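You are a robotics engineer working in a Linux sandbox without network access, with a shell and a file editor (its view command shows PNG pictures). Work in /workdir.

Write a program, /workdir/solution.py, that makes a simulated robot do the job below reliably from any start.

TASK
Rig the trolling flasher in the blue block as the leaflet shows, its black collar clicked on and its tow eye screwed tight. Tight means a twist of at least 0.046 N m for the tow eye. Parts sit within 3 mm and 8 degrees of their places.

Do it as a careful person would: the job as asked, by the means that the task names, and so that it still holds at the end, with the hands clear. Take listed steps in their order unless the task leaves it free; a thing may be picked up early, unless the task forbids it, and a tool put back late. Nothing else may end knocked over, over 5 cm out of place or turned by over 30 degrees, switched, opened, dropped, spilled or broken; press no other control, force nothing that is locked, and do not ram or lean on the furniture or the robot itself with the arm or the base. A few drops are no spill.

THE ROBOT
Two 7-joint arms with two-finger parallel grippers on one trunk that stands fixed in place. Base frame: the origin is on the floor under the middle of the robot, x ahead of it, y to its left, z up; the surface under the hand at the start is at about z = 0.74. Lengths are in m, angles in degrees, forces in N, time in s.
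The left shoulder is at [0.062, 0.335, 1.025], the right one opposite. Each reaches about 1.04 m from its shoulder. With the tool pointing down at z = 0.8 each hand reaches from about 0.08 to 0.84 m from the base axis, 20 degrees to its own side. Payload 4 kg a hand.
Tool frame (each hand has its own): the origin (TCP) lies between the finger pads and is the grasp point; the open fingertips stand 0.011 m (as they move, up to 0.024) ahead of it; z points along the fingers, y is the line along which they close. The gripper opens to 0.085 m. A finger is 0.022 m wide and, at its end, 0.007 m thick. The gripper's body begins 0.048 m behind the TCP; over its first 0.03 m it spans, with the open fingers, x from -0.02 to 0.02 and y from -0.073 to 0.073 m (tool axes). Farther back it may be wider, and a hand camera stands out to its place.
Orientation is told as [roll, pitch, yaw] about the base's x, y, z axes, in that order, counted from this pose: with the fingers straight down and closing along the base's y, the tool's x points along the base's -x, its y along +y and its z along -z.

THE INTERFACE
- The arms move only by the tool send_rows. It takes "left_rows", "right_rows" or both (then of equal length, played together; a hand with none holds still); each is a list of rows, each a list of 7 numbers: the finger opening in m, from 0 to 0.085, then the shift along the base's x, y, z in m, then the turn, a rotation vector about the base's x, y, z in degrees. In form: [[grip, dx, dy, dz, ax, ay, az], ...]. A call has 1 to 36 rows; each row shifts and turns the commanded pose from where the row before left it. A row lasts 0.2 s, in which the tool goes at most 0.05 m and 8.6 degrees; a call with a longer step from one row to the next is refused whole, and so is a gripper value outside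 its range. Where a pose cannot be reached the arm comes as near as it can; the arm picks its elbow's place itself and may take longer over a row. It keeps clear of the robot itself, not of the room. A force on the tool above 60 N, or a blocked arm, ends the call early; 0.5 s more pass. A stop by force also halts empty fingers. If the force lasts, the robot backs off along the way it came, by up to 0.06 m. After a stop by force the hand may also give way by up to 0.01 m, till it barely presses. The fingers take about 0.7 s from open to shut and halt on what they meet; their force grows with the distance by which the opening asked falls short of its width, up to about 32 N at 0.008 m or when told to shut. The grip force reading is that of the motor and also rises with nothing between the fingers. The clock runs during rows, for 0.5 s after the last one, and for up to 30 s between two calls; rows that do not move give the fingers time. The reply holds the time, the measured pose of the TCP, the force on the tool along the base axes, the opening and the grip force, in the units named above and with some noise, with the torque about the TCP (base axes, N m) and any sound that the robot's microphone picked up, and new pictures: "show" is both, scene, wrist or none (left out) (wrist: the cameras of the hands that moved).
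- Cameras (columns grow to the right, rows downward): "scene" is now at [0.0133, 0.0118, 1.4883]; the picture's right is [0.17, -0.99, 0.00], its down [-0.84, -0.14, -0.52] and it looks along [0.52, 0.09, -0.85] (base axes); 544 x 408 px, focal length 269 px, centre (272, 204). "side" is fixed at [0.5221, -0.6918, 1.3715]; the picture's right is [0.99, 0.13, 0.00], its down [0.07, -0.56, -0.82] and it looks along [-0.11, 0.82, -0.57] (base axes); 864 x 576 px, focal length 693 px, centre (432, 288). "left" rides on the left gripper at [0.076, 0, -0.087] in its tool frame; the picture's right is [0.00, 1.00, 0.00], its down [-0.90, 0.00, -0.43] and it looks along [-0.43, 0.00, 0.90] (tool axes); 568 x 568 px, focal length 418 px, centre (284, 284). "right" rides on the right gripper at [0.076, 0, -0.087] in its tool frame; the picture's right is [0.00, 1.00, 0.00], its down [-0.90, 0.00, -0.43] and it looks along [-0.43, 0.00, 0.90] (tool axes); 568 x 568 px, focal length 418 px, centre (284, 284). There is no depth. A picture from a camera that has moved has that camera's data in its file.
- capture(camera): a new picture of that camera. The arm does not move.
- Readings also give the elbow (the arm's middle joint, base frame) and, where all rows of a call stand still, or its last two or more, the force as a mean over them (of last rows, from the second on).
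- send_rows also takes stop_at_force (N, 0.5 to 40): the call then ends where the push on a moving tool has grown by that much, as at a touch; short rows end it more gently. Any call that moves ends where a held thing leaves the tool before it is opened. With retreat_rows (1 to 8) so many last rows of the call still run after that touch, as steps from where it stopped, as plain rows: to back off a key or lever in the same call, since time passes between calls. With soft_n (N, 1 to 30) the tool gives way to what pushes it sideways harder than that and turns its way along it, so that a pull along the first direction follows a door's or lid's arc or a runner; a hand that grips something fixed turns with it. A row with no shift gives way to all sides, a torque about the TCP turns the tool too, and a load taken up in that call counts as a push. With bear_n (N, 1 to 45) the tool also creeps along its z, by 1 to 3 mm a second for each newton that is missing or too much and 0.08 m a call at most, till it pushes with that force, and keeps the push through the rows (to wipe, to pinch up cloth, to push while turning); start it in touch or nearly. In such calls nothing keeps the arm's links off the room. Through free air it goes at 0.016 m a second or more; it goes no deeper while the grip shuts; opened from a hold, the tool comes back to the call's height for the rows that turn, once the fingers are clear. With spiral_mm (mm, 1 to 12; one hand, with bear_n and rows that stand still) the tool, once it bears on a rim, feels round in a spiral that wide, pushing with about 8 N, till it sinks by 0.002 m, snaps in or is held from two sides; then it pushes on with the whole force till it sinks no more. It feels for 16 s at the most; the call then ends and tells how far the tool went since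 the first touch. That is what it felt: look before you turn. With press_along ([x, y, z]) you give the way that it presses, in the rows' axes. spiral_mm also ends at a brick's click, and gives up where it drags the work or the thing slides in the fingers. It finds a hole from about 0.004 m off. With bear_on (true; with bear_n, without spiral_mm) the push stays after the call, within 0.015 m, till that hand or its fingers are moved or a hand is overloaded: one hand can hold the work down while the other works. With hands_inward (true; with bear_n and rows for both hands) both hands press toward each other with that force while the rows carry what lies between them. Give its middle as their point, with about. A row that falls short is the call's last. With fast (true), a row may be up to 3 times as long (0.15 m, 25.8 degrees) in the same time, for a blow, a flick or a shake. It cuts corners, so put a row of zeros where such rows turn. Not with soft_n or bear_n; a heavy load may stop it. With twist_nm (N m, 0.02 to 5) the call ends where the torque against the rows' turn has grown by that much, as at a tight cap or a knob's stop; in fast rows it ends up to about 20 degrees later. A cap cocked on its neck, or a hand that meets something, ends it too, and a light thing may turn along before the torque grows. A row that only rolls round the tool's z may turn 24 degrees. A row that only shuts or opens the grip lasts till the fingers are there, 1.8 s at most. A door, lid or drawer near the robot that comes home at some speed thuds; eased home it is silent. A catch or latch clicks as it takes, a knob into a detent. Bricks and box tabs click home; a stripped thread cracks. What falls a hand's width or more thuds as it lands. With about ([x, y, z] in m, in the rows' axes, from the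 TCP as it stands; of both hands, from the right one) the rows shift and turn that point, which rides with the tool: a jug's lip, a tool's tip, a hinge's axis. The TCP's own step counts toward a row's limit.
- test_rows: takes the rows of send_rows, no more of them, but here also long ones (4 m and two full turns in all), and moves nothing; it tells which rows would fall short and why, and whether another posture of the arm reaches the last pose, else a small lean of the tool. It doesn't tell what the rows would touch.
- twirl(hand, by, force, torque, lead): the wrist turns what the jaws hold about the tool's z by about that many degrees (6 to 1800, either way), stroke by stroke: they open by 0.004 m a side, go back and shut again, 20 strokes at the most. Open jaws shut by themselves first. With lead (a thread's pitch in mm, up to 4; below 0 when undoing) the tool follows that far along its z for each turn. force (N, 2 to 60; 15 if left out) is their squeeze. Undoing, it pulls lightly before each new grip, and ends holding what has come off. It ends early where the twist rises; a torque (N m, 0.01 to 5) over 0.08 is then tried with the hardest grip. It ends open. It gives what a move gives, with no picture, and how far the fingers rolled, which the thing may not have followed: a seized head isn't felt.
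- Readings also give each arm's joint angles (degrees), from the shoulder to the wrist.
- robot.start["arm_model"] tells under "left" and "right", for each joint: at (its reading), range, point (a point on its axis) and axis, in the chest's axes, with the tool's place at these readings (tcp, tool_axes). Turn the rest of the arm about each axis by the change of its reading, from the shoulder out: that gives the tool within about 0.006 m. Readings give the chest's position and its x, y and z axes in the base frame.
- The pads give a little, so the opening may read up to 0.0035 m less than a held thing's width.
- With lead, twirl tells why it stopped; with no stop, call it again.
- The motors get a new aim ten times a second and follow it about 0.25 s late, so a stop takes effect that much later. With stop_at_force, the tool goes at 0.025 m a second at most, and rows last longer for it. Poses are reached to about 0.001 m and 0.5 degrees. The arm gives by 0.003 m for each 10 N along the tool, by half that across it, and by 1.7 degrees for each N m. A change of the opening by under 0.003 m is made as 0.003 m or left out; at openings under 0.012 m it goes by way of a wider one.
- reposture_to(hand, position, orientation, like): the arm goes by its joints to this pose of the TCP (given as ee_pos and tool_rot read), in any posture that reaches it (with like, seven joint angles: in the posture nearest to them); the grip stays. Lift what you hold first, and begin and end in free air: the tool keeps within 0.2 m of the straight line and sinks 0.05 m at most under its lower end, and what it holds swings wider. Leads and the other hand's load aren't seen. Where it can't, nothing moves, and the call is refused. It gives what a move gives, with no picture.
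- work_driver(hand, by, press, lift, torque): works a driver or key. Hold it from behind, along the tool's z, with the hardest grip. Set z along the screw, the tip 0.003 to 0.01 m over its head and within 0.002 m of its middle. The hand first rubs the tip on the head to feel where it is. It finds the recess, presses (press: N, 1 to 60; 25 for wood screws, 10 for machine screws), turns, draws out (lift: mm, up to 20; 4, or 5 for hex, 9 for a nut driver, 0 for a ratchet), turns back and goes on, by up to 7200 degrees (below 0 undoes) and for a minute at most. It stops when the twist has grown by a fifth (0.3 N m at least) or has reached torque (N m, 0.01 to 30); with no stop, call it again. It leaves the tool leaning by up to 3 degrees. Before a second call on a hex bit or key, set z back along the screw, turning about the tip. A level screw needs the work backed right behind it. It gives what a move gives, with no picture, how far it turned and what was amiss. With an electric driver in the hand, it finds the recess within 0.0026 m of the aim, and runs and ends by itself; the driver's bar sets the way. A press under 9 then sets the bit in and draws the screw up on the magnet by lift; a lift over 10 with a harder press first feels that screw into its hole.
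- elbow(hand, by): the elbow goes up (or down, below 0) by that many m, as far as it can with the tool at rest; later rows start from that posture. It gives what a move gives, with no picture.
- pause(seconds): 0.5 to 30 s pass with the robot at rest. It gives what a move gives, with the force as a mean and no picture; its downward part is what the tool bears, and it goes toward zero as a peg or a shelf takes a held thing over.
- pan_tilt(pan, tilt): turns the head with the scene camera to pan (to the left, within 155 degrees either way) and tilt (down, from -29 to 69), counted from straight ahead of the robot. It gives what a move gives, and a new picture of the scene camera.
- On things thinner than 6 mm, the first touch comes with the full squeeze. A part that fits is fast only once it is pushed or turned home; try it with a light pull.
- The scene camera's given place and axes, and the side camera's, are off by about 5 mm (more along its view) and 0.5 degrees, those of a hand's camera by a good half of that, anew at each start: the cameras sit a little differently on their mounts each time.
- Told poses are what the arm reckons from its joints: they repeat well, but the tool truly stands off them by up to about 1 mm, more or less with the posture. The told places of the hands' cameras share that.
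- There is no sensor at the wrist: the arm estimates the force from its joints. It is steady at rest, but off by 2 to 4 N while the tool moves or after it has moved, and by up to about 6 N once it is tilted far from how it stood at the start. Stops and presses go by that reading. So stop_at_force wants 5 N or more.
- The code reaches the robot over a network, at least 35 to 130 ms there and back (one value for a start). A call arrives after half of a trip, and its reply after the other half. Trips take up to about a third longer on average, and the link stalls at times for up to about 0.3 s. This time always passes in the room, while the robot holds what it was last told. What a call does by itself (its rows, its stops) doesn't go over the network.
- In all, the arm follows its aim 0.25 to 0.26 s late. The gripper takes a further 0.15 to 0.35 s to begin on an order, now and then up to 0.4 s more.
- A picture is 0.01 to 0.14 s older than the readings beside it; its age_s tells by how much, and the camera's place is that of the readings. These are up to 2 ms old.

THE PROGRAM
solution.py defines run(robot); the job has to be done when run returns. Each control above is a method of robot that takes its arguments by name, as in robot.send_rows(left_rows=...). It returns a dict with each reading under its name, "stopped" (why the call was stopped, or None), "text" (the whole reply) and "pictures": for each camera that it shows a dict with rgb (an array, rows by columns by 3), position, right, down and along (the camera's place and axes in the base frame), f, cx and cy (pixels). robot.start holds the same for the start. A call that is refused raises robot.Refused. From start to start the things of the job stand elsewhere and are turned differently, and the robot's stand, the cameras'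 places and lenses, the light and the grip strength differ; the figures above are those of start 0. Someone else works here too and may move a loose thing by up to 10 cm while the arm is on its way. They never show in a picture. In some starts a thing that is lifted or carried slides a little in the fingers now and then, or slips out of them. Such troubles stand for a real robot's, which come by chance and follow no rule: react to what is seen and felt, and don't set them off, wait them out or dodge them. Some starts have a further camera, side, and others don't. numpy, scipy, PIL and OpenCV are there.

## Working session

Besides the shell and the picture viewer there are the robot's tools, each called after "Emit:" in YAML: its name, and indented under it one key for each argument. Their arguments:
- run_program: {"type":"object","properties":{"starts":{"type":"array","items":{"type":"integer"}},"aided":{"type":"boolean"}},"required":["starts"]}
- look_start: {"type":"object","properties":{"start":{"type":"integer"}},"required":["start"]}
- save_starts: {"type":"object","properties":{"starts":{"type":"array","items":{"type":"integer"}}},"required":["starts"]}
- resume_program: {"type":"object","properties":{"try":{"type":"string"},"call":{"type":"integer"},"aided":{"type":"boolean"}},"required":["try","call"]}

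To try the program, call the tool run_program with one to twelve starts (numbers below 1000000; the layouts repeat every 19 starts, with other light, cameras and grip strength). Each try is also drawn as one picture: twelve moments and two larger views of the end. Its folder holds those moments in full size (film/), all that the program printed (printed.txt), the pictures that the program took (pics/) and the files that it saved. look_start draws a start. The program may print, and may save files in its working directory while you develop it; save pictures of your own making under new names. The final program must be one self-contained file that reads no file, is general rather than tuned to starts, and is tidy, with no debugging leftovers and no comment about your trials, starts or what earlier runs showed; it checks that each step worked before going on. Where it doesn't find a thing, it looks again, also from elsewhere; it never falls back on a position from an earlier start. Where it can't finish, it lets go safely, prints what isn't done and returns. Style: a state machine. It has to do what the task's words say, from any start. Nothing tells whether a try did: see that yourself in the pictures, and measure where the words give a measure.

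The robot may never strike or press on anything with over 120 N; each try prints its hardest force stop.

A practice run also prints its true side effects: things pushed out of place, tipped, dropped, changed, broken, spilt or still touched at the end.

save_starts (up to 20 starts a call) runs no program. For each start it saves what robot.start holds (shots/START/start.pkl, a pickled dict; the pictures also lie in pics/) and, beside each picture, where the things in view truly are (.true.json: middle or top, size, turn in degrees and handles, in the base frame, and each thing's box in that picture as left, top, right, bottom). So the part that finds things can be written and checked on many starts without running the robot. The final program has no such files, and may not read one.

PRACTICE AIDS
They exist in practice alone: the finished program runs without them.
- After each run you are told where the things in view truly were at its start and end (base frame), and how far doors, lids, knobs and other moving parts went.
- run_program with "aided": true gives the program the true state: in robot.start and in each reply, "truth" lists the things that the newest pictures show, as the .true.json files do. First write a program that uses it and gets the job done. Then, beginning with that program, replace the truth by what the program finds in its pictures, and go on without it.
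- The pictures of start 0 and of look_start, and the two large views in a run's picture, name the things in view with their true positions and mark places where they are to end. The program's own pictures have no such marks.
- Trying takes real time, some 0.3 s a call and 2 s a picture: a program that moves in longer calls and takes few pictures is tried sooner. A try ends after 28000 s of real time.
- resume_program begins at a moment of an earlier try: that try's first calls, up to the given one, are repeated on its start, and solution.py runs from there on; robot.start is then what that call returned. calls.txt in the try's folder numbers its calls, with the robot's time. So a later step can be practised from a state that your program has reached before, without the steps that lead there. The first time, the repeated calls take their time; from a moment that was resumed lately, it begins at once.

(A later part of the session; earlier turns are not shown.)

```bash
cd /workdir; cat src/e2_survey.py
```

```text
# ---------------------------------------------------------------- finding things

def tints(rgb):
    """Log ratios of red to green and of green to blue, and log brightness."""
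    r, g, b = np.moveaxis(np.log(np.asarray(rgb, np.float32) + 6), -1, 0)
    return np.stack([r - g, g - b, (r + g + b) / 3], -1)


def fixed_view(picture):
    return View(picture, Pose(picture["position"], np.array([picture[axis] for axis in ("right", "down", "along")]).T))


def find_board(view):
    """Roughly where the board lies: the patch of its size that is warmest against what is round it."""
    cell = 0.005
    x, y = np.mgrid[0:1.1:cell, -0.9:0.9:cell]
    uv = view.project(np.dstack([x, y, np.full_like(x, BOARD_Z)]))
    tint = tints(sample(view.rgb, uv))
    warmth = tint[..., 0] + tint[..., 1]
    seen = view.contains(uv)
    warmth = np.clip(warmth - np.median(warmth[seen]), -0.25, 0.35) * seen
    size = tuple(np.round(BOARD.corners.max(0)[1::-1] * 2 / cell).astype(int))
    wider = (size[0] + 12, size[1] + 12)
    best = (-np.inf, None)
    for yaw in range(-20, 21, 2):
        to_grid = cv2.getRotationMatrix2D((x.shape[1] / 2, x.shape[0] / 2), yaw, 1)
        turned = cv2.warpAffine(warmth, to_grid, x.shape[::-1], flags=cv2.WARP_INVERSE_MAP)
        merit = 2 * cv2.boxFilter(turned, -1, size, normalize=False) - cv2.boxFilter(turned, -1, wider, normalize=False)
        row, column = np.unravel_index(merit.argmax(), merit.shape)
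        if merit.max() > best[0]:
            column, row = to_grid @ [column, row, 1]
            best = merit.max(), Pose([x[0, 0] + row * cell, y[0, 0] + column * cell, BOARD_Z], spin(yaw))
    return best[1]


HUES = {"wood": (0.0, 0.0, 0.035, 0.04), "brown": (0.15, 0.05, 0.07, 0.08), "table": (-0.32, -0.18, 0.04, 0.04),
        "grey": (-0.12, -0.22, 0.055, 0.07), "blue": (-0.29, -0.43, 0.045, 0.05), "orange": (0.53, 0.3, 0.11, 0.25),
        "red": (1.0, -0.08, 0.25, 0.12), "green": (-0.62, 0.6, 0.17, 0.22), "brass": (0.03, 0.55, 0.09, 0.22)}


def colour_maps(view, board):
    """How likely each pixel has each colour. Hues are means and spreads of the tints, counted from the board's."""
    tint = tints(cv2.GaussianBlur(view.rgb, (0, 0), 0.6))
    on_board = (BOARD.draw(view, board) > 0) & (view.covered == 0)
    a, b, light = np.moveaxis(tint - np.median(tint[on_board] if on_board.any() else tint[0], axis=0), -1, 0)
    odds = {name: (1 + (((a - a0) / da) ** 2 + ((b - b0) / db) ** 2) / 8) ** -5 / np.sqrt(da * db)
            for name, (a0, b0, da, db) in HUES.items()}
    total = sum(odds.values())
    maps = {name: (each / total).astype(np.float32) for name, each in odds.items()}
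    blurred_rim = cv2.morphologyEx(BOARD.draw(view, board), cv2.MORPH_GRADIENT, np.ones((3, 3))) > 0
    maps["grey"][blurred_rim] *= 0.5
    maps["white"] = maps["grey"] * np.clip((light + 0.7) / 0.3, 0, 1)
    maps["black"] = maps["grey"] * np.clip((-0.3 - light) / 0.3, 0, 1)
    maps["paper"] = (1 - maps["table"]) * (view.hit(np.dstack(np.meshgrid(*map(np.arange, view.size))), BOARD_Z)[..., 0] > board.p[0] + 0.155)
    maps["foreign"] = 1 - maps["wood"] - maps["brown"] - maps["table"] - maps["blue"]
    return maps


def some(points, count):
    return points[np.random.default_rng(0).permutation(len(points))[:count]]


def probes(shape, R):
    """Points of a shape that has these axes, and points just outside its plan; from the floor under its middle."""
    pose = shape.resting(R, np.zeros(3), 0.0)
    face = shape.showing(R)
    cloud = pose(face.cloud)
    size = int(shape.radius / MM) + 8
    plan = np.zeros((2 * size, 2 * size), np.uint8)
    for piece in face.pieces:
        piece.draw(plan, lambda points: ((pose @ piece.place)(points)[:, 1::-1] / MM + size).astype(np.float32))
    gap = cv2.distanceTransform(1 - plan, cv2.DIST_L2, 5)
    around = (np.argwhere(abs(gap - 3) < 0.5) - size) * MM
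    around = some(around, 80)
    nearest = norm(around[:, None] - cloud[:, :2]).argmin(1)
    depth = cv2.distanceTransform(plan, cv2.DIST_L2, 5)
    inner = []
    for piece in face.pieces:
        points = (pose @ piece.place)(piece.cloud())
        depths = depth[tuple(np.round(points[:, :2] / MM + size).astype(int).T)]
        inner.append(points[depths >= min(2, depths.max() / 2)])
    return some(np.concatenate(inner), 80), np.c_[around, cloud[nearest, 2]], cloud


class Search:
    """Looks for things in some pictures, over a patch of the bench that is cut into cells."""

    LAYER, LAYERS = 4 * MM, 27

    def __init__(self, bench, views, middle, half, cell, misleading=()):
        self.bench, self.views, self.cell = bench, [copy.copy(view) for view in views], cell
        self.misleading = misleading
        self.maps = [colour_maps(view, bench.board) for view in views]
        for view in self.views:
            view.bench = bench
        self.corner, self.counts = middle[:2] - half, (2 * np.broadcast_to(half, 2) / cell).astype(int)
        self.spots = np.c_[self.corner + cell * np.argwhere(np.ones(self.counts)), np.zeros(self.counts.prod())]
        self.floor = np.where(bench.inset(self.spots) > 2 * MM, BOARD_Z, TABLE_Z).reshape(self.counts)

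    def explain(self, *bodies):
        """Takes the pixels of known things out of the search."""
        for view, body in itertools.product(self.views, bodies):
            if view.camera.local(body.pose(body.shape.corners))[:, 2].min() > 0.01:
                view.covered = view.covered | cv2.dilate(body.shape.draw(view, body.pose), np.ones((5, 5), np.uint8))

    def explain_room(self):
        """Takes wide grey or blue areas beside the board out of the search."""
        for view, maps in zip(self.views, self.maps):
            size = int(0.032 * view.f / (view.camera.p[2] - TABLE_Z)) | 1
            beside = (maps["grey"] + maps["blue"] > 0.5) & (BOARD.draw(view, self.bench.board) == 0)
            wide = cv2.blur(beside.astype(np.float32), (size, size)) > 0.9
            view.covered = view.covered | cv2.dilate(wide.astype(np.uint8), np.ones((size + 4, size + 4), np.uint8))

    def volume(self, colour):
        """For each cell at each height, how much the pictures agree that it has a colour."""
        sums = np.zeros((self.LAYERS, *self.counts, 2), np.float32)
        for view, maps in zip(self.views, self.maps):
            seen = np.dstack([maps[colour], np.ones_like(maps[colour])]) * (view.covered == 0)[..., None]
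            lens = np.array([[view.f, 0, view.centre[0]], [0, view.f, view.centre[1]], [0, 0, 1]]) @ view.camera.R.T
            beside = seen * (1 - BOARD.draw(view, self.bench.board))[..., None]
            for k, z in enumerate(TABLE_Z + self.LAYER * np.arange(self.LAYERS)):
                origin = at_height(self.corner, z) - view.camera.p
                sums[k] += cv2.warpPerspective(seen if z > BOARD_Z - 3 * MM else beside, lens @ np.c_[[0, self.cell, 0], [self.cell, 0, 0], origin],
                                               self.counts[::-1].tolist(), flags=cv2.WARP_INVERSE_MAP | cv2.INTER_LINEAR)
        return sums[..., 0] / (sums[..., 1] + 0.15)

    def cells(self, spots, points):
        index = np.round((spots[:, None, :2] + points[:, :2] - self.corner) / self.cell).astype(int)
        return np.clip(index[..., 0], 0, self.counts[0] - 1), np.clip(index[..., 1], 0, self.counts[1] - 1)

    def read(self, volume, spots, heights, points):
        layer = np.round((heights[:, None] + points[:, 2] - TABLE_Z) / self.LAYER).astype(int)
        return volume[(np.clip(layer, 0, self.LAYERS - 1), *self.cells(spots, points))]

    def best_place(self, kind, way, spots, inside, outside):
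        """Where a part that lies in a certain way agrees best with the colours: the merit and the pose."""
        inner, around, cloud = probes(kind.shape, way.R)
        low = np.r_[some(cloud[cloud[:, 2] < BOARD_Z - TABLE_Z], 150), np.zeros((1, 3))]

        def ground(spots):
            return self.bench.floor(spots) if way.downhill is None else np.full(len(spots), TABLE_Z)

        floor = ground(spots) + way.lift
        rough = self.read(inside, spots, floor, inner[:12]).mean(1) - self.read(outside, spots, floor, around[::8]).mean(1)
        spots = spots[np.argsort(-rough)[:400]]
        for step in min(kind.shape.radius, 0.064) * np.array([1 / 8, 1 / 16, 1 / 32, 0, 0]):
            floor = (self.floor[self.cells(spots, low)] - low[:, 2]).max(1)
            steady = abs(floor - ground(spots)) < 4 * MM
            floor += way.lift
            merit = self.read(inside, spots, floor, inner).mean(1) * (1 - self.read(outside, spots, floor, around).mean(1))
            merit *= steady * self.trust(spots)
            best = merit.argmax()
            found = merit[best], kind.shape.resting(way.R, spots[best], floor[best])
            spots = spots[best] + np.mgrid[-3:4, -3:4, 0:1].reshape(3, -1).T * max(step, self.cell / 2)
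        return found

    def trust(self, spots):
        """Less for the places where a closer look has shown nothing."""
        return np.prod([1 - 0.4 * (norm((spots - place)[..., :2]) < 0.015) for place in self.misleading], axis=0)

    def guesses(self, kind, fallen):
        """For each way that a part may lie: the merit of its best place, the pose there and the odds of that way."""
        radius, inside, outside = kind.shape.radius, self.volume(kind.colour), self.volume(kind.unlike) ** 2
        layers = int((kind.shape.height + kind.perch) / self.LAYER) + 7
        near = cv2.dilate(inside[:layers].max(0), np.ones((int(min(radius, 0.04) / self.cell) | 1,) * 2)) > 0.5
        spots, found = self.spots[near.ravel()], []
        for way in fallen_ways(kind) if fallen and kind.perch else usual_ways(kind, self.bench.board):
            places = spots[self.bench.inset(spots) > 0.02] if way.lift else spots
            if way.downhill is not None:
                reach = way.downhill * radius
                places = spots[(self.bench.inset(spots + reach) < 0) & (self.bench.inset(spots - reach) > 0)]
            if len(places):
                found.append((*self.best_place(kind, way, places, inside, outside), way.odds))
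        return sorted(found, key=lambda guess: -guess[0] * guess[2])

    def agreement(self, kind, pose):
        """How well a part's outline encloses its colour, with bare ground round it."""
        shape, sums = kind.shape.showing(pose.R), np.full((2, 2), 1e-6)
        for view, maps in zip(self.views, self.maps):
            uv = view.project(pose(shape.corners))
            gap = int(min(2.5 * MM * view.f / norm(pose.p - view.camera.p), 10)) + 2
            low, high = (np.clip(corner, 0, view.size).astype(int) for corner in (uv.min(0) - gap, uv.max(0) + gap + 1))
            if np.all(high > low):
                crop, blank = np.s_[low[1]:high[1], low[0]:high[0]], np.zeros((high - low)[::-1], np.uint8)
                inside, free = shape.draw(view, pose, blank.copy(), low), view.covered[crop] == 0
                if pose(shape.corners)[:, 2].min() < BOARD_Z - 0.008 and self.bench.inset(pose(shape.middle)) < 0:
                    free &= BOARD.draw(view, self.bench.board, blank, low) == 0
                away = cv2.distanceTransform(1 - inside, cv2.DIST_L2, 3)
                for k, (zone, likely) in enumerate(((away == 0, maps[kind.colour][crop]),
                                                    ((away > 1) & (away <= gap), 1 - maps[kind.unlike][crop] ** 2))):
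                    sums[k] += likely[zone & free].sum(), (zone & free).sum()
        return np.prod(sums[:, 0] / (sums[:, 1] + 3))

    def rate(self, kind, pose, odds=1.0, loose=False):
        """Fits a guess to the pictures; gives how well it then agrees with them, and its pose.

        A part that is level is kept so, unless it is let loose.
        """
        close = self.cell < 1.5 * MM
        level = not loose and (abs(pose.R[2]).max() if kind.perch else abs(pose.axis[2])) > 0.999
        if kind.shape is SHAFT:
            pose = best_move(SHAFT, pose, self.views, shifts(pose.axis * 0.025, np.cross(UP, pose.axis) * 0.002))
        elif close and kind.shape.radius > 0.02:
            pose = best_move(kind.shape, pose, self.views, shifts(*LEVEL * 0.004))
        shift = np.array([2, 2, 3 if kind.perch and not level else 1]) * MM
        for _ in range(2 if kind.perch and not level else 1):
            pose, share = fit(kind.shape.showing(pose.R), pose, self.views, shift, [0.01, 0.01, 5] if level else 6,
                              (9, 6, 4, 2, 2) if close else (4, 3, 2, 2))
        return odds * self.trust(pose(kind.shape.middle)) * np.sqrt(share * self.agreement(kind, pose)), pose

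    def find(self, kind, fallen=False, known=()):
        """The most likely part of a kind, which may still be at a known pose; and how well it fits the pictures."""
        guesses = self.guesses(kind, fallen)
        count = 60 if self.cell < 1.5 * MM else 30 if fallen else 8
        tries = [(pose, odds) for k, (merit, pose, odds) in enumerate(guesses)
                 if merit > 0.6 * guesses[0][0] and (k < count or odds == 1 and k < 3 * count)]
        rated = [self.rate(kind, *each) for each in tries + [(pose, 0.95) for pose in known]]
        if not rated:
            return None, 0.0
        quality, pose = max(rated, key=lambda each: each[0])
        if fallen and kind.shape is SHAFT:
            quality, pose = max((self.rate(kind, end @ Pose(R=spin(roll))) for end in (pose, reversed_pose(SHAFT, pose))
                                 for roll in (0, 45, 90, 135)), key=lambda each: each[0])
        elif fallen:
            quality, pose = max((quality, pose), self.rate(kind, pose, 0.9, loose=True), key=lambda each: each[0])
        return Thing(kind, pose, fallen), quality


# A way to lie: the part's axes, how likely that is, how high something holds it up, and where it leans off the board.
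Way = collections.namedtuple("Way", "R odds lift downhill", defaults=(1, 0.0, None))


def usual_ways(kind, board):
    """The ways a part may be found: on its stand if it has one, else on its foot, on its side or leaning."""
    shape = kind.shape
    if shape is SHAFT:
        return [Way(spin(board.yaw + yaw) @ pitch(90), lift=kind.perch) for yaw in range(0, 360, 90)]
    yaws = {STAR: range(0, 90, 6), CARRIER: range(0, 90, 9), EYE: range(0, 180, 45), BLOCK: (0, 90),
            LEAFLET: range(-30, 31, 2)}.get(shape, (0,))
    upright = [spin(board.yaw + yaw) for yaw in yaws]
    ways = [Way(R, lift=kind.perch) for R in upright]
    if shape not in (STAR, BLOCK, LEAF, LEAFLET):
        rolls = {EYE: {90: 0.99, 45: 0.9, 135: 0.9, 0: 0.9}, CARRIER: {45: 0.9}}.get(shape, {0: 0.9})
        step = 5 if shape is TUBE else 15
        for yaw, roll in itertools.product(range(0, 180 if kind.reversible else 360, step), rolls):
            ways.append(Way(spin(yaw) @ pitch(kind.lying) @ spin(roll), rolls[roll]))
    if shape in (CARRIER, HOOD, COLLAR):
        for side, angle, R in itertools.product(board.yaw + np.arange(0, 360, 90), (15, 25, 35), upright):
            ways.append(Way(tipped(side, angle) @ R, 0.95, downhill=heading(side)))
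    return ways


def fallen_ways(kind):
    """The ways a part that belongs on a stand may lie once it has been dropped."""
    if kind.shape is SHAFT:
        return [Way(spin(yaw) @ pitch(angle), lift=lift * MM)
                for yaw in range(0, 360, 2) for angle, lift in ((90, 0), (90, 8), (90, 22), (83, 0), (97, 0))]
    if kind.shape is STAR:
        ways = [Way(spin(yaw), lift=lift) for yaw in range(0, 90, 6) for lift in (0, kind.perch)]
        return ways + [Way(tipped(side, angle) @ spin(yaw), 0.9, lift * MM) for yaw in range(0, 90, 10)
                       for side in range(0, 360, 45) for angle, lift in ((12, 0), (24, 0), (15, 10))]
    ways = [Way(spin(yaw) @ pitch(90) @ spin(roll), odds, lift * MM) for yaw in range(0, 180, 9)
            for roll, lift, odds in ((90, 0, 1), (90, 21, 0.9), (0, 0, 0.9), (30, 0, 0.9), (60, 0, 0.9), (120, 0, 0.9), (150, 0, 0.9))]
    return ways + [Way(spin(yaw) @ pitch(angle) @ spin(90), 0.9) for yaw in range(0, 360, 12) for angle in (75, 55, 30)]


def fit_fallen_shaft(prior, views):
    """Measures a shaft that has been dropped; its tab tells how it is rolled."""
    spot = UP * KINDS["shaft"].hold
    pose = best_move(SHAFT, prior, views, shifts(prior.axis * 0.015, np.cross(UP, prior.axis) * 0.004))
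    pose = fit(SHAFT, pose, views, 0.003, 2, pivot=spot)[0]
    rolls = [fit(TAB, pose @ Pose(R=spin(roll)), views, 0.0007, 4, (4, 3, 2, 2)) for roll in range(0, 180, 15)]
    tab = max(rolls, key=lambda each: each[1])[0]
    return fit(SHAFT, Pose(tab.p, swing(tab.axis, pose.axis) @ tab.R), views, 0.001, 1, (3, 2, 2), pivot=spot)


def presence(thing, view, board):
    """How plainly a picture shows a thing at its pose, by its edges and its colour."""
    shape = thing.shape.showing(thing.pose.R)
    pose, share = fit(shape, thing.pose, [view], [0.0007, 0.0007, 0.001], [1, 1, 4])
    inside = (shape.draw(view, pose) > 0) & (view.covered == 0)
    return share * colour_maps(view, board)[thing.kind.colour][inside].sum() / (inside.sum() + 1)


def read_leaf(pose, views):
    """Turns a leaf's frame so that x is toward its smooth edge and y is its printed face.

    That face has a stripe along the smooth edge; from the other face the jagged edge looks rough.
    """
    angles, radii = np.radians(np.linspace(-32, 32, 130)), 59.4 - np.array([[-0.5], [0.5], [3.6], [8]])
    stripe, rough = np.zeros(2), np.zeros(2)
    for k, side in enumerate((1, -1)):
        points = pose(np.dstack([side * (radii * np.cos(angles) - 43.9), 0 * radii * angles, 40 + radii * np.sin(angles)]) * MM)
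        red = np.concatenate([np.log(sample(view.rgb, view.project(points))[..., 0] + 6.0) for view in views], axis=1)
        stripe[k], rough[k] = np.median(red[3] - red[2]), np.median(abs(red[:2, 4:] - red[:2, :-4]).max(0))
    printed = stripe.max() > 0.25
    x = np.array([1, -1])[stripe.argmax() if printed else rough.argmin()]
    y = np.sign(pose.local(views[0].camera.p)[1]) * (1 if printed else -1)
    return pose @ Pose(LEAF.middle, np.diag([x, y, x * y])) @ Pose(-LEAF.middle)
```

```bash
cd /workdir; cat src/c_shapes.py
```

```text
# ---------------------------------------------------------------- shapes (sizes in mm)

def circle(count):
    angles = (np.arange(count) + 0.5) * 2 * np.pi / count
    return np.c_[np.cos(angles), np.sin(angles), np.zeros(count)]


def ring_edge(radius, z):
    out = circle(int(np.clip(radius / MM * 3, 16, 48)))
    return out * radius + UP * z, np.cross(UP, out), out


class Round:
    """A turned, convex piece: (radius, height) from its foot up, round a bore with chamfered mouths."""

    def __init__(self, outline, bore=0.0, mouths=(0.7, 0.7), place=None, crease=60):
        self.r, self.z = np.array(outline, float).T * MM
        self.crease = np.cos(np.radians(crease))
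        self.bore, self.mouths, self.place = bore * MM, np.array(mouths) * MM, place or Pose()
        r, z = np.r_[0, self.r, 0], np.r_[self.z[0], self.z, self.z[-1]]
        self.normals = unit(np.c_[np.diff(z), -np.diff(r)])
        self.anchors = np.c_[r[:-1], z[:-1]]
        self.corners = np.concatenate([circle(20) * r + UP * z for r, z in zip(self.r, self.z)])

    def edges(self, eye):
        pieces = []
        for k, (r, z) in enumerate(zip(self.r, self.z)):
            points, tangents, out = ring_edge(r, z)
            below, above = (n[0] * (out @ eye - r) + n[1] * (eye[2] - z) > 0 for n in self.normals[k:k + 2])
            keep = below | above if self.normals[k] @ self.normals[k + 1] < self.crease else below != above
            pieces.append((points[keep], tangents[keep]))
        for k, (nr, nz) in enumerate(self.normals[1:-1]):
            cosine = (self.r[k] - nz * (eye[2] - self.z[k]) / max(nr, 1e-6)) / max(np.hypot(*eye[:2]), 1e-6)
            for angle in np.arctan2(eye[1], eye[0]) + np.array([1, -1]) * np.arccos(cosine) if abs(cosine) < 1 else ():
                out = np.array([np.cos(angle), np.sin(angle), 0])
                a, b = (out * self.r[j] + UP * self.z[j] for j in (k, k + 1))
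                pieces.append(segment(a, b, int(np.clip(norm(b - a) / (1.5 * MM), 1, 40))))
        if self.bore:
            pieces += [ring_edge(self.bore, z)[:2] for z in (self.z[0] + self.mouths[0], self.z[-1] - self.mouths[1])]
        return stack(pieces)

    def holds(self, points):
        r, z = np.hypot(points[..., 0], points[..., 1]), points[..., 2]
        mouth = np.maximum(0, np.maximum(self.z[0] + self.mouths[0] - z, z - self.z[-1] + self.mouths[1]))
        inner = self.bore + mouth + 0.1 * MM if self.bore else -1
        return (z > self.z[0]) & (z < self.z[-1]) & (r > inner) & (r < np.interp(z, self.z, self.r) - 0.15 * MM)

    def draw(self, mask, pixels):
        patch = fill(np.zeros_like(mask), cv2.convexHull(pixels(self.corners)))
        if self.bore > 3 * MM:
            ends = [fill(np.zeros_like(mask), pixels(circle(20) * self.bore + UP * z)) for z in self.z[[0, -1]]]
            patch &= ~(ends[0] & ends[1])
        mask |= patch

    def cloud(self):
        points = []
        for z in np.linspace(self.z[0], self.z[-1], int((self.z[-1] - self.z[0]) / (5 * MM)) + 2):
            outer = np.interp(z, self.z, self.r)
            for r in np.arange(outer, 0, -8 * MM):
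                points.append(circle(int(r / MM * 1.3) + 3) * r + UP * z)
        return np.concatenate(points)


class Rod(Round):
    """A stretch of the shaft; only its two sides count as edges."""

    def __init__(self, low, high):
        super().__init__([(1.95, low), (1.95, high)])

    def edges(self, eye):
        side, count = unit(np.cross(UP, eye)) * self.r[0], int(np.clip((self.z[1] - self.z[0]) / (2 * MM), 8, 50))
        return stack([segment(way + UP * self.z[0], way + UP * self.z[1], count) for way in (side, -side)])


class Box:
    def __init__(self, low, high, place=None):
        self.low, self.high, self.place = np.array(low) * MM, np.array(high) * MM, place or Pose()
        self.corners = np.array([np.where([i & 1, i & 2, i & 4], self.high, self.low) for i in range(8)])

    def edges(self, eye):
        pairs = [(self.corners[i], self.corners[i | bit]) for bit in (1, 2, 4) for i in range(8) if not i & bit]
        return stack([segment(a, b, int(np.clip(norm(b - a) / (2.5 * MM), 2, 16))) for a, b in pairs])

    def holds(self, points):
        return np.all((points > self.low + 0.1 * MM) & (points < self.high - 0.1 * MM), axis=-1)

    def draw(self, mask, pixels):
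        fill(mask, cv2.convexHull(pixels(self.corners)))

    def cloud(self):
        axes = [np.linspace(a, b, int((b - a) / (6 * MM)) + 2) for a, b in zip(self.low, self.high)]
        grid = np.stack(np.meshgrid(*axes), -1).reshape(-1, 3)
        return grid[~self.holds(grid)]


class Sheet:
    """A thin flat piece, given by its rim and a round hole."""

    def __init__(self, rim, place=None, bore=0.0):
        self.corners, self.place, self.bore = np.c_[rim, np.zeros(len(rim))] * MM, place or Pose(), bore * MM

    def edges(self, eye):
        pairs = zip(self.corners, np.roll(self.corners, -1, 0))
        rim = [segment(a, b, max(1, round(norm(b - a) / (3 * MM)))) for a, b in pairs]
        return stack(rim + [ring_edge(self.bore, 0)[:2]] * (self.bore > 0))

    def holds(self, points):
        return np.zeros(points.shape[:-1], bool)

    def draw(self, mask, pixels):
        fill(mask, pixels(self.corners))

    def cloud(self):
        low, high = self.corners.min(0), self.corners.max(0)
        step = max(5 * MM, norm(high - low) / 30)
        grid = np.mgrid[low[0]:high[0]:step, low[1]:high[1]:step, 0:1].reshape(3, -1).T
        rim = (self.corners[:, :2] / MM).astype(np.float32)
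        inside = np.array([cv2.pointPolygonTest(rim, tuple(point[:2] / MM), True) > 1 for point in grid])
        return np.concatenate([self.edges(None)[0][::2], grid[inside & (norm(grid) > self.bore)]])


def fill(mask, polygon):
    return cv2.fillPoly(mask, [np.round(np.reshape(polygon, (-1, 2)) * 16).astype(np.int32)], 1, shift=4)


class Shape:
    """A thing made of pieces; its z is its axis, counted from its foot."""

    SIGHT_STEPS = np.array([0.5, 1, 1.7, 2.6, 3.8, 5.5, 8, 11, 15, 19, 24, 30, 38, 48]) * MM

    def __init__(self, *pieces, face=None):
        self.pieces, self.face = pieces, face
        self.corners = np.concatenate([piece.place(piece.corners) for piece in pieces])
        self.cloud = np.concatenate([piece.place(piece.cloud()) for piece in pieces])
        self.height = self.corners[:, 2].max()
        self.middle = UP * self.height / 2
        self.radius = norm(self.corners - self.middle).max()

    def showing(self, R):
        """What shows of it: of a mirror-bright part that stands, its top face alone."""
        return self.face if self.face and lean(R[:, 2]) < 20 else self

    def edges(self, eye):
        """Edge points that can be seen from eye, and their directions."""
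        found = []
        for piece in self.pieces:
            points, tangents = piece.edges(piece.place.local(eye))
            found.append((piece.place(points), tangents @ piece.place.R.T))
        points, tangents = stack(found)
        sight = unit(eye - points)
        line = points[:, None] + self.SIGHT_STEPS[:, None] * sight[:, None]
        hidden = np.any([piece.holds(piece.place.local(line)).any(1) for piece in self.pieces], axis=0)
        keep = ~hidden & (abs((sight * tangents).sum(1)) < 0.995)
        return points[keep], tangents[keep]

    def draw(self, view, pose, mask=None, corner=(0, 0)):
        mask = np.zeros(view.size[::-1], np.uint8) if mask is None else mask
        for piece in self.pieces:
            frame = pose @ piece.place
            piece.draw(mask, lambda points: (view.project(frame(points)) - corner).astype(np.float32))
        return mask

    def raised(self, height):
        """Its pieces, moved up along its axis."""
        pieces = [copy.copy(piece) for piece in self.pieces]
        for piece in pieces:
            piece.place = piece.place.shifted(UP * height)
        return pieces

    def resting(self, R, xy, floor):
        """The pose with these axes whose middle is over xy and that touches the floor."""
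        return Pose(at_height(xy - R @ self.middle, floor - (self.corners @ R[2]).min()), R)


def star_half_width(out):
    return 90 - np.sqrt(60.1 ** 2 - out ** 2)


def leaf_half_width(out):
    return np.sqrt(59.4 ** 2 - out ** 2) - 43.9


def star_rim():
    out = np.linspace(-39.3, 39.3, 15)
    return np.concatenate([np.c_[star_half_width(out), out] @ spin(angle)[:2, :2].T for angle in (0, 90, 180, 270)])


def leaf_rim():
    z = np.linspace(0, 80, 17)
    half = leaf_half_width(z - 40)
    return np.r_[np.c_[half, z], np.c_[-half, z][-2:0:-1]]


ON_EDGE = turn([np.pi / 2, 0, 0])
BORE = 2.35
BEAD = Shape(Round([(4.4, 0), (5.9, 1.5), (6.5, 3.8), (6.5, 6.2), (5.9, 8.5), (4.4, 10)], BORE))
KEEL = Shape(Round([(7, 0), (9, 2.2), (9, 13.8), (7, 16)], BORE), face=Shape(Round([(9, 13.8), (7, 16)], BORE, crease=40)))
BUSH = Shape(Round([(12.5, 0), (13, 0.5), (13, 7.2), (12.2, 8)], BORE, (0.7, 0)),
             Round([(7.2, 8), (7.2, 17), (6.3, 18)], BORE, (0, 0.7)))
COLLAR = Shape(Round([(12.4, 0), (13, 0.6), (13, 6.9), (12.4, 7.5)], 7.5, (0.5, 0.5)))
CARRIER = Shape(Round([(7.5, 0), (7.5, 33.3), (6.8, 34)], BORE),
                *[Box((7, -3.35, 0), (35.5, 3.35, 21), Pose(R=spin(angle))) for angle in (0, 90, 180, 270)])
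TUBE = Shape(Round([(5, 0), (5.5, 0.5), (5.5, 50.3), (5, 50.8)], BORE))
HOOD = Shape(Round([(31, 0), (31, 8.3), (30.3, 9)], BORE, (0.7, 0)), Round([(7.8, 9), (7.8, 18.3), (7.1, 19)], BORE, (0, 0.7)))
CONE = Shape(Round([(9.5, 0), (10, 0.5), (10, 6), (5.5, 15)], BORE), face=Shape(Round([(5.5, 13), (5.5, 15)], BORE)))
EYE = Shape(Round([(6, 0), (6.4, 2.5), (6.4, 9.5), (3.5, 11.8)]),
            Round([(5.7, -1), (6.4, -0.4), (6.4, 0.4), (5.7, 1)], 4.4, (0, 0), Pose([0, 0, 17 * MM], ON_EDGE)))
STAR = Shape(Sheet(star_rim(), Pose(UP * 0.8 * MM), bore=22))
LEAF = Shape(Sheet(leaf_rim(), Pose(R=ON_EDGE)))
TAB = Shape(Box((-5.7, -2, 0), (5.7, 2, 22)), Round([(5, 22), (5, 25)]))
SHAFT = Shape(*TAB.pieces, Rod(25, 223))
BLOCK = Shape(Box((-50, -35, 0), (50, 35, 22)))
EASEL = Pose(R=pitch(-68))
LEAFLET = Shape(Sheet([(0, -210), (60, -210), (60, 210), (0, 210)], EASEL))
BOARD = Shape(Box((-150, -380, -18), (150, 380, 0)))

# What belongs to a thing and stays when it is taken, in that thing's frame.
STANDS = {
    LEAFLET: Shape(*[Sheet([(-3, y), (305, y), (305, y + 115), (-3, y + 115)], EASEL) for y in range(-230, 230, 115)]),
    BLOCK: Shape(*[Box((near, -24, 0), (near + 12, 24, 8), Pose(R=spin(90 * k))) for k, near in enumerate((50, 35, 50, 35))]),
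    SHAFT: Shape(*[Box((top, -half, z - 6), (14, half, z + 6)) for top, half in ((2, 15), (-7, 5)) for z in (94, 164)]),
    STAR: Shape(Round([(14, -20), (14, 0)]), Round([(7, 0), (7, 8)])),
    LEAF: Shape(Box((-16, -22.5, -6), (16, 22.5, 0)), Box((-14, -4, 0), (14, 4, 16))),
    TUBE: Shape(Round([(2.2, 0), (2.2, 12)]))}


def hand_boxes(opening):
    """The hand as boxes in the tool frame: pads, fingers, links, body, camera and wrist."""
    face, tip = opening / 2 / MM, fingertip(opening) / MM
    sided = [((-11, face, tip - 37.5), (11, face + 6.5, tip)),
             ((-8, face + 6, tip - 22), (8, face + 13, tip - 2)),
             ((-14, face + 1, tip - 50), (14, face + 20, tip - 22)),
             ((-20, min(face, 8), -62), (20, face / 2 + 46, tip - 47))]
    boxes = sided + [((a[0], -b[1], a[2]), (b[0], -a[1], b[2])) for a, b in sided]
    boxes += [((-20, -73, -105), (20, 73, -52)), ((-38, -42, -150), (38, 42, -100)), ((-56, -20, -123), (-34, 20, -84)),
              ((60, -18, -118), (99, 18, -83)), ((30, -48, -172), (84, 48, -135)), ((-46, -46, -260), (46, 46, -150)),
              ((-75, -75, -385), (75, 75, -260))]
    return np.array(boxes) * MM


def finger_mask(view):
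    """The pixels of a hand's picture that its own fingers cover."""
    mask = np.zeros(view.size[::-1], np.uint8)
    for low, high in hand_boxes(view.opening)[:9]:
        fill(mask, cv2.convexHull(view.project(view.tool(Box(low / MM, high / MM).corners)).astype(np.float32)))
    return cv2.dilate(mask, np.ones((5, 5), np.uint8))


# ---------------------------------------------------------------- fitting shapes to pictures

def seen_edges(shape, pose, view):
    points, tangents = shape.edges(pose.local(view.camera.p))
    uv, normals = view.outline(pose(points), tangents @ pose.R.T)
    keep = view.contains(uv, 6)
    if view.bench:
        keep &= (pose(points)[:, 2] > BOARD_Z - 3 * MM) | (view.bench.inset(view.hit(uv, BOARD_Z)) < -0.5 * MM)
    pixel = np.round(uv[keep]).astype(int)
    keep[keep] = view.covered[pixel[:, 1], pixel[:, 0]] == 0
    return points[keep], uv[keep], normals[keep]


def fit(shape, pose, views, shift, tilt, reaches=(6, 4, 3, 2, 2), prior=None, pivot=None):
    """Fits a shape's edges to pictures; shift (m) and tilt (degrees) say how far it may be off the prior.

    Gives the pose and the share of its edges that were found.
    """
    prior = prior or pose
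    pivot = shape.middle if pivot is None else pivot
    sigma = np.r_[np.broadcast_to(shift, 3), np.radians(np.broadcast_to(tilt, 3))]
    base = Pose(prior(pivot), prior.R)
    x = np.r_[pose(pivot) - base.p, rotvec(pose.R @ prior.R.T)]
    share = 0.0

    def placed(x):
        return base.nudged(x) @ Pose(-pivot)

    for reach in reaches:
        marks = []
        for view in views:
            points, uv, normals = seen_edges(shape, placed(x), view)
            if len(points) > 3:
                offset, strength = view.nearest_edges(uv, normals, reach)
                marks.append((view, points, uv + normals * offset[:, None], normals, strength))
        if not marks:
            return pose, 0.0

        def misses(x):
            now = placed(x)
            return np.concatenate([((view.project(now(points)) - target) * normals).sum(1)
                                   for view, points, target, normals, _ in marks])

        strength = np.concatenate([mark[4] for mark in marks])
        for _ in range(2):
            weight = np.clip(strength / 0.04, 0, 1) / np.sqrt(1 + (3 * misses(x) / reach) ** 2) / 1.2
            x = refine(lambda x: misses(x) * weight, x, sigma, 1)
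        share = np.mean(np.clip(strength / 0.025, 0, 1) * np.exp(-0.5 * (misses(x) / 0.9) ** 2))
    return placed(x), share


def best_move(shape, pose, views, moves, pivot=None):
    """Tries a grid spanned by two small moves (shift and turn), and gives the pose with the most contrast at its edges."""
    pivot = shape.middle if pivot is None else pivot

    def moved(u):
        return Pose(pose(pivot), pose.R).nudged(np.asarray(u) @ moves) @ Pose(-pivot)

    seen = []
    for view in views:
        points, uv, normals = seen_edges(shape, pose, view)
        if len(points) > 5:
            flow = np.stack([view.project(moved(u)(points)) - view.project(moved(-u)(points)) for u in np.eye(2)], 1) / 2
            seen.append((view, uv, normals, flow))
    if not seen:
        return pose
    count = int(np.clip(max(norm(flow).max() for *_, flow in seen), 3, 45))
    grid = np.mgrid[-count:count + 1, -count:count + 1].reshape(2, -1).T / count
    grid = grid[norm(grid) <= 1]
    merit = 0
    for view, uv, normals, flow in seen:
        spots = uv[:, None] + grid @ flow
        g = norm(sample(view.img, spots + normals[:, None]) - sample(view.img, spots - normals[:, None]))
        merit = merit + np.sqrt(np.minimum(g, 0.15)).mean(0)
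    return moved(grid[(merit * (1 - 0.08 * norm(grid) ** 2)).argmax()])


def shifts(*ways):
    return np.c_[ways, np.zeros((len(ways), 3))]


LEVEL = np.eye(3)[:2]
```

```bash
cd /workdir; ls dev; cat dev/kinflat.py; cat dev/kinsim.py; cat dev/d21.py; cat /tmp/f2.txt | sed 's/touch //g; s/shut //g' | cut -c1-200
```

```text
bench0.st
bench1.st
bench10.st
bench11.st
bench12.st
bench13.st
bench14.st
bench15.st
bench16.st
bench17.st
bench18.st
bench2.st
bench3.st
bench4.st
bench5.st
bench6.st
bench7.st
bench8.st
bench9.st
collect.py
d20.py
d21.py
dbg.py
drive.py
drop43.st
drop44.st
drop46.st
drop48.st
drop49.st
drop51.st
drop53.st
drop56.st
e1.py
e2.py
e3.py
e4.py
e5.py
e6.py
e7.py
env.py
kd.py
kin.py
kinflat.py
kinlib.py
kinsim.py
lib0.py
mont.py
mv.py
show.py
tclose.py
teye.py
teye2.py
tflat.py
tgrasp.py
tr.py
tri.py
tsurvey.py
v0.py
"""kinflat.py leaf|star|shaft seeds... : planner test for a dropped flat part"""
exec(open('/workdir/dev/kinlib.py').read())
what=sys.argv[1]
def forward(job,n):
    while len(job.rig)<n:
        due=sorted([t for t in job.bench.loose if job.is_due(t)],key=lambda t:-job.from_block(t.middle))[0];job.part=due
        if due.shape is SHAFT: due.pose=Pose(job.block.pose(UP*(BLOCK.height-TAB_DEPTH)),job.block.pose.R);job.shaft=due
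        elif due.shape is LEAF: due.slot=len(job.rigged(LEAF));due.pose=job.leaf_seat(due.slot)
        else: due.pose=Pose(job.shaft.pose(UP*job.seat_height()),job.block.pose.R)
        job.count_in()
for seed in map(int,sys.argv[2:]):
    rng=np.random.default_rng(seed);t0=time.time();r,job=make(seed%19);b=job.bench
    forward(job,{'leaf':9+int(rng.integers(4)),'star':4,'shaft':0}[what]);n0=len(job.rig)
    part=sorted([t for t in b.loose if job.is_due(t)],key=lambda t:-job.from_block(t.middle))[0];src=part.middle;part.fallen=True
    while True:
        s=rng.uniform(0,1)**2;xy=src*(1-s)+job.block.pose.p*s+np.r_[rng.normal(0,.04,2),0]
        R={'leaf':spin(rng.uniform(0,360))@pitch(90)@spin(rng.choice([90,-90])),'star':spin(rng.uniform(0,90)),'shaft':spin(rng.normal(-90,25))@pitch(91)@spin(rng.uniform(0,180))}[what]
        part.pose=part.shape.resting(R,xy,BOARD_Z);c=b.cloud(part);c=c[c[:,2]<BOARD_Z+.008]
        if b.inset(xy)>.012 and cKDTree(c[:,:2]).query(part.cloud[:,:2])[0].min()>.004 and job.from_block(xy)>.07: break
    LOG.clear();LOG.append('%s n=%d at %s az %d:'%(what,n0,b.board.local(xy)[:2].round(2),azimuth(part.pose.axis)))
    if what=='leaf': LOG.append('label' if part.pose.R[2,1]>0 else 'plain')
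    job.part=part;state=job.approach;n=0;job.arm=job.arms[0]
    while len(job.rig)==n0 and n<60:
        try:
            nm=state.__name__;t1=time.time();state=state();n+=1
            if nm=='slide_flat': LOG.append('-> %s (%.0fs)'%(b.board.local(part.middle)[:2].round(2),time.time()-t1))
        except Trouble as e:
            LOG.append('\n   TROUBLE %s in %s'%(e,state.__name__));break
    print(seed,'%.0fs'%(time.time()-t0),' '.join(LOG).replace('settled ','>'),'' if len(job.rig)>n0 else 'FAIL',flush=True)
exec(open('/workdir/dev/kinlib.py').read())
for N in map(int,sys.argv[1:]):
    t0=time.time();r,job=make(N)
    state=job.next_part;LOG.clear();n=0
    while state and n<160:
        try:
            if state==job.next_part and len(job.rig)<18: LOG.append('| '+ORDER[len(job.rig)][:7]+':')
            state=state();n+=1
        except Trouble as e:
            LOG.append('\n  TROUBLE %s in %s %s lean %.0f\n'%(e,state.__name__,job.part.middle.round(3),lean(job.part.pose.axis)))
            if state==job.finish or len(job.rig)==0: break
            job.arm.load=None;job.leave(job.arm);job.part.pose=Pose(job.shaft.pose(UP*job.stack_height()),job.shaft.pose.R);job.part.slot=0;state=job.count_in()
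    print(N,'%.0fs hops %d'%(time.time()-t0,r.hops),' '.join(LOG).replace('shut ','').replace('settled ','>'),flush=True)

import builtins
def print(*a,**k):
    if 'file' in k: builtins.print(*a,**k)
    else: say('!!',*a)
def truths(job):
    return [t for t in _T['truth']]
class Trial(Rigger):
    def next_part(self): return self.drops
    def drops(self):
        self.troubles=self.handlings=0
        if not hasattr(self,'todo'):
            rng=np.random.default_rng(int(self.block.pose.p[0]*1e6));L=self.bench.loose
            self.todo=sorted([t for t in L if t.shape is LEAF],key=lambda t:t.middle[1])
            rest=[t for t in L if t.stands and t.shape in(BUSH,CONE,HOOD,CARRIER)];rng.shuffle(rest)
            self.todo+=[t for t in L if t.shape in(TUBE,)]+rest[:2]+[t for t in L if t.shape in(SHAFT,STAR)]
        if not self.todo: return self.after
        self.part=self.todo.pop(0);return self.approach
    def can_rig(self,arm): return True
    def recover(self):
        self.arm.load=None;self.arm.set_grip(.05);self.leave(self.arm);return self.drops
    def place(self): return self.drop
    def drop(self):
        a=self.arm;rng=np.random.default_rng(int(a.reply['t']*10));h=rng.choice([.04,.08,.15,.22] if self.part.shape not in (LEAF,SHAFT) else [.045,.09])
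        for _ in range(30):
            s=rng.uniform(0.1,.8);p=a.aim.p*(1-s)+self.block.pose.p*s
            if self.part.shape is LEAF: p=p+[rng.uniform(-.16,-.04),rng.uniform(-.1,.1),0]
            goal=Pose(at_height(p,self.source.p[2]+h),a.aim.R)
            if self.clear(a,[goal],.02) and self.go(a,goal): break
        where=(a.pose@a.held)(self.part.shape.middle);a.load=None;a.grip=OPEN;a.heard=''
        a.move(a.aim.shifted([*rng.normal(0,.008,2),.03]),step=.008,rest=5)
        say('DROP',self.part.kind.name,h,where);self.bench.loose.remove(self.part)
        return self.drops
    def after(self):
        V=self.sweep(0);T=[]
        for i,v in enumerate(V): keep(v,'s%d'%i)
        for a in self.arms: self.park(a)
        from_log=[];f=open('truth.log','rb')
        while True:
            try: from_log.append(pickle.load(f))
            except EOFError: break
        for _,_,tr in from_log[-len(V):]: T+=[t for t in tr if not any(t['name']==u['name'] and norm(np.array(t['centre'])-u['centre'])<.002 for u in T)]
        self.T=T;pickle.dump((T,len(V)),open('after.pkl','wb'))
        for t in T: say('AFTER',t['name'],t['centre'],t['yaw'],t['tilt'])
        self.bench.fixtures+=[Body(Shape(Round([(20,0),(20,35)])),Pose(at_height(t['centre'],BOARD_Z))) for t in T if t['name'] not in('rotor leaf','disc star','flasher shaft')]
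        return self.flats
    def flats(self):
        F=[t for t in self.T if t['name']=='rotor leaf' and abs(t['tilt']-90)<2 and .757<t['centre'][2]<.761];a=self.arm=self.arms[0]
        k0=int(a.reply['t'])
        for k,t in enumerate(F):
            kind=(k+k0)%4;c=at_height(t['centre'],BOARD_Z);tilt=(0,40,0,0)[kind];op=(.036,.036,.036,.025)[kind];a.set_grip(op)
            for az in sorted([t['yaw']+(90 if kind<3 else 0),t['yaw']+(-90 if kind<3 else 180)],key=lambda z:abs(wrap(z))):
                pose=pinching(c,hand(az,tilt),np.array([-PAD_HALF*(tilt>0),0,fingertip(op)]))
                if self.clear(a,[pose.shifted(UP*z) for z in (.004,.04)],.002) and self.go(a,pose.shifted(UP*.04),[pose]): break
            else: continue
            keep(a.look(),'flat%d_%d_a'%(kind,k))
            a.settle(pose.shifted(UP*.008));a.slide(-UP*.012,step=.001,stop_at_force=6);log(a,'FLAT %d touch'%kind,pose)
            if kind<3:
                if kind==2: a.press(12,-UP);a.grip=0;a.press(12,-UP,rest=6)
                else: a.set_grip(0,rest=4)
                log(a,'closed',pose);v=a.look(a.aim.shifted(UP*.03),step=.005);log(a,'lifted',pose)
                a.move(pose.shifted(UP*.006));a.set_grip(op)
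            else:
                d=unit((self.bench.board.p-c)*[1,0,0])*.04
                a.move(a.aim.shifted(d),step=.003,bear_n=6);log(a,'slid %s'%d,pose);v=a.look(a.aim.shifted(UP*.03),step=.005)
            keep(v,'flat%d_%d_b'%(kind,k));say('FLATRES',kind,t['centre'],t['yaw'],min([(u['centre'],u['yaw'],u['tilt']) for u in _T['truth'] if u['name']=='rotor leaf'] or [([0,0,0],)],key=lambda u:norm(np.array(u[0])-t['centre'])))
            a.slide(UP*.03)
        return None
def run(robot):
    robot=Counted(robot);job=Trial(robot)
    try: job.run()
    except SystemExit: pass
    except Exception:
        import traceback;say(traceback.format_exc()[-900:])
2 5s leaf n=12 at [ 0.05 -0.13] az 54: plain r(-35,0) -> [-0.14 -0.12] (3s) r(179,-13) back -0.0 r(88,76) r(-1,-8) in r(0,-7) 
4 36s leaf n=11 at [ 0.  -0.1] az 96: plain l(6,24) -> [-0.05 -0.12] (23s) l(-173,0) -> [-0.14  0.15] (11s) r(-179,-12) back -0.0 r(88,76) r(-1,-7) in r(0,-7) 
12 2s leaf n=11 at [-0.01 -0.16] az -159: label r(110,0) -> [-0.14 -0.16] (1s) r(179,-12) back -0.0 r(89,77) r(179,-8) in r(-90,-7) turned -15 r(-105,-7) 
13 15s leaf n=12 at [ 0.04 -0.13] az -177: plain r(-87,0) -> [-0.14 -0.04] (6s) r(89,0) -> [-0.14  0.11] (6s) r(179,-13) back -0.0 r(87,76) r(-2,-8) in r(0,-7) 
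14 28s leaf n=9 at [ 0.03 -0.14] az 22: label r(-67,0) -> [ 0.01 -0.14] (17s) r(112,-24) -> [-0.1  -0.37] (10s) r(-90,-28) back -0.0 r(89,61) r(179,-7) in r(89,-8) 
15 9s leaf n=12 at [-0.01 -0.1 ] az -154: plain r(-64,0) -> [-0.01 -0.37] (8s) r(-90,-13) back -0.0 r(88,77) r(-1,-8) in r(0,-7) 
16 30s leaf n=11 at [ 0.03 -0.18] az 51: label r(-38,0) -> [ 0.   -0.17] (21s) r(-38,0) -> [-0.08 -0.37] (7s) r(-90,-28) back -0.0 r(89,61) r(179,-7) in r(0,-7) 
17 3s leaf n=11 at [ 0.05 -0.11] az -142: label r(127,0) -> [-0.14 -0.1 ] (1s) r(-179,-12) back -0.0 r(88,77) r(178,-8) in r(0,-7) 
18 5s leaf n=12 at [ 0.02 -0.2 ] az 8: label r(98,0) -> [-0.01 -0.37] (4s) r(-90,-19) back -0.0 r(88,69) r(178,-7) in r(0,-7) 
```

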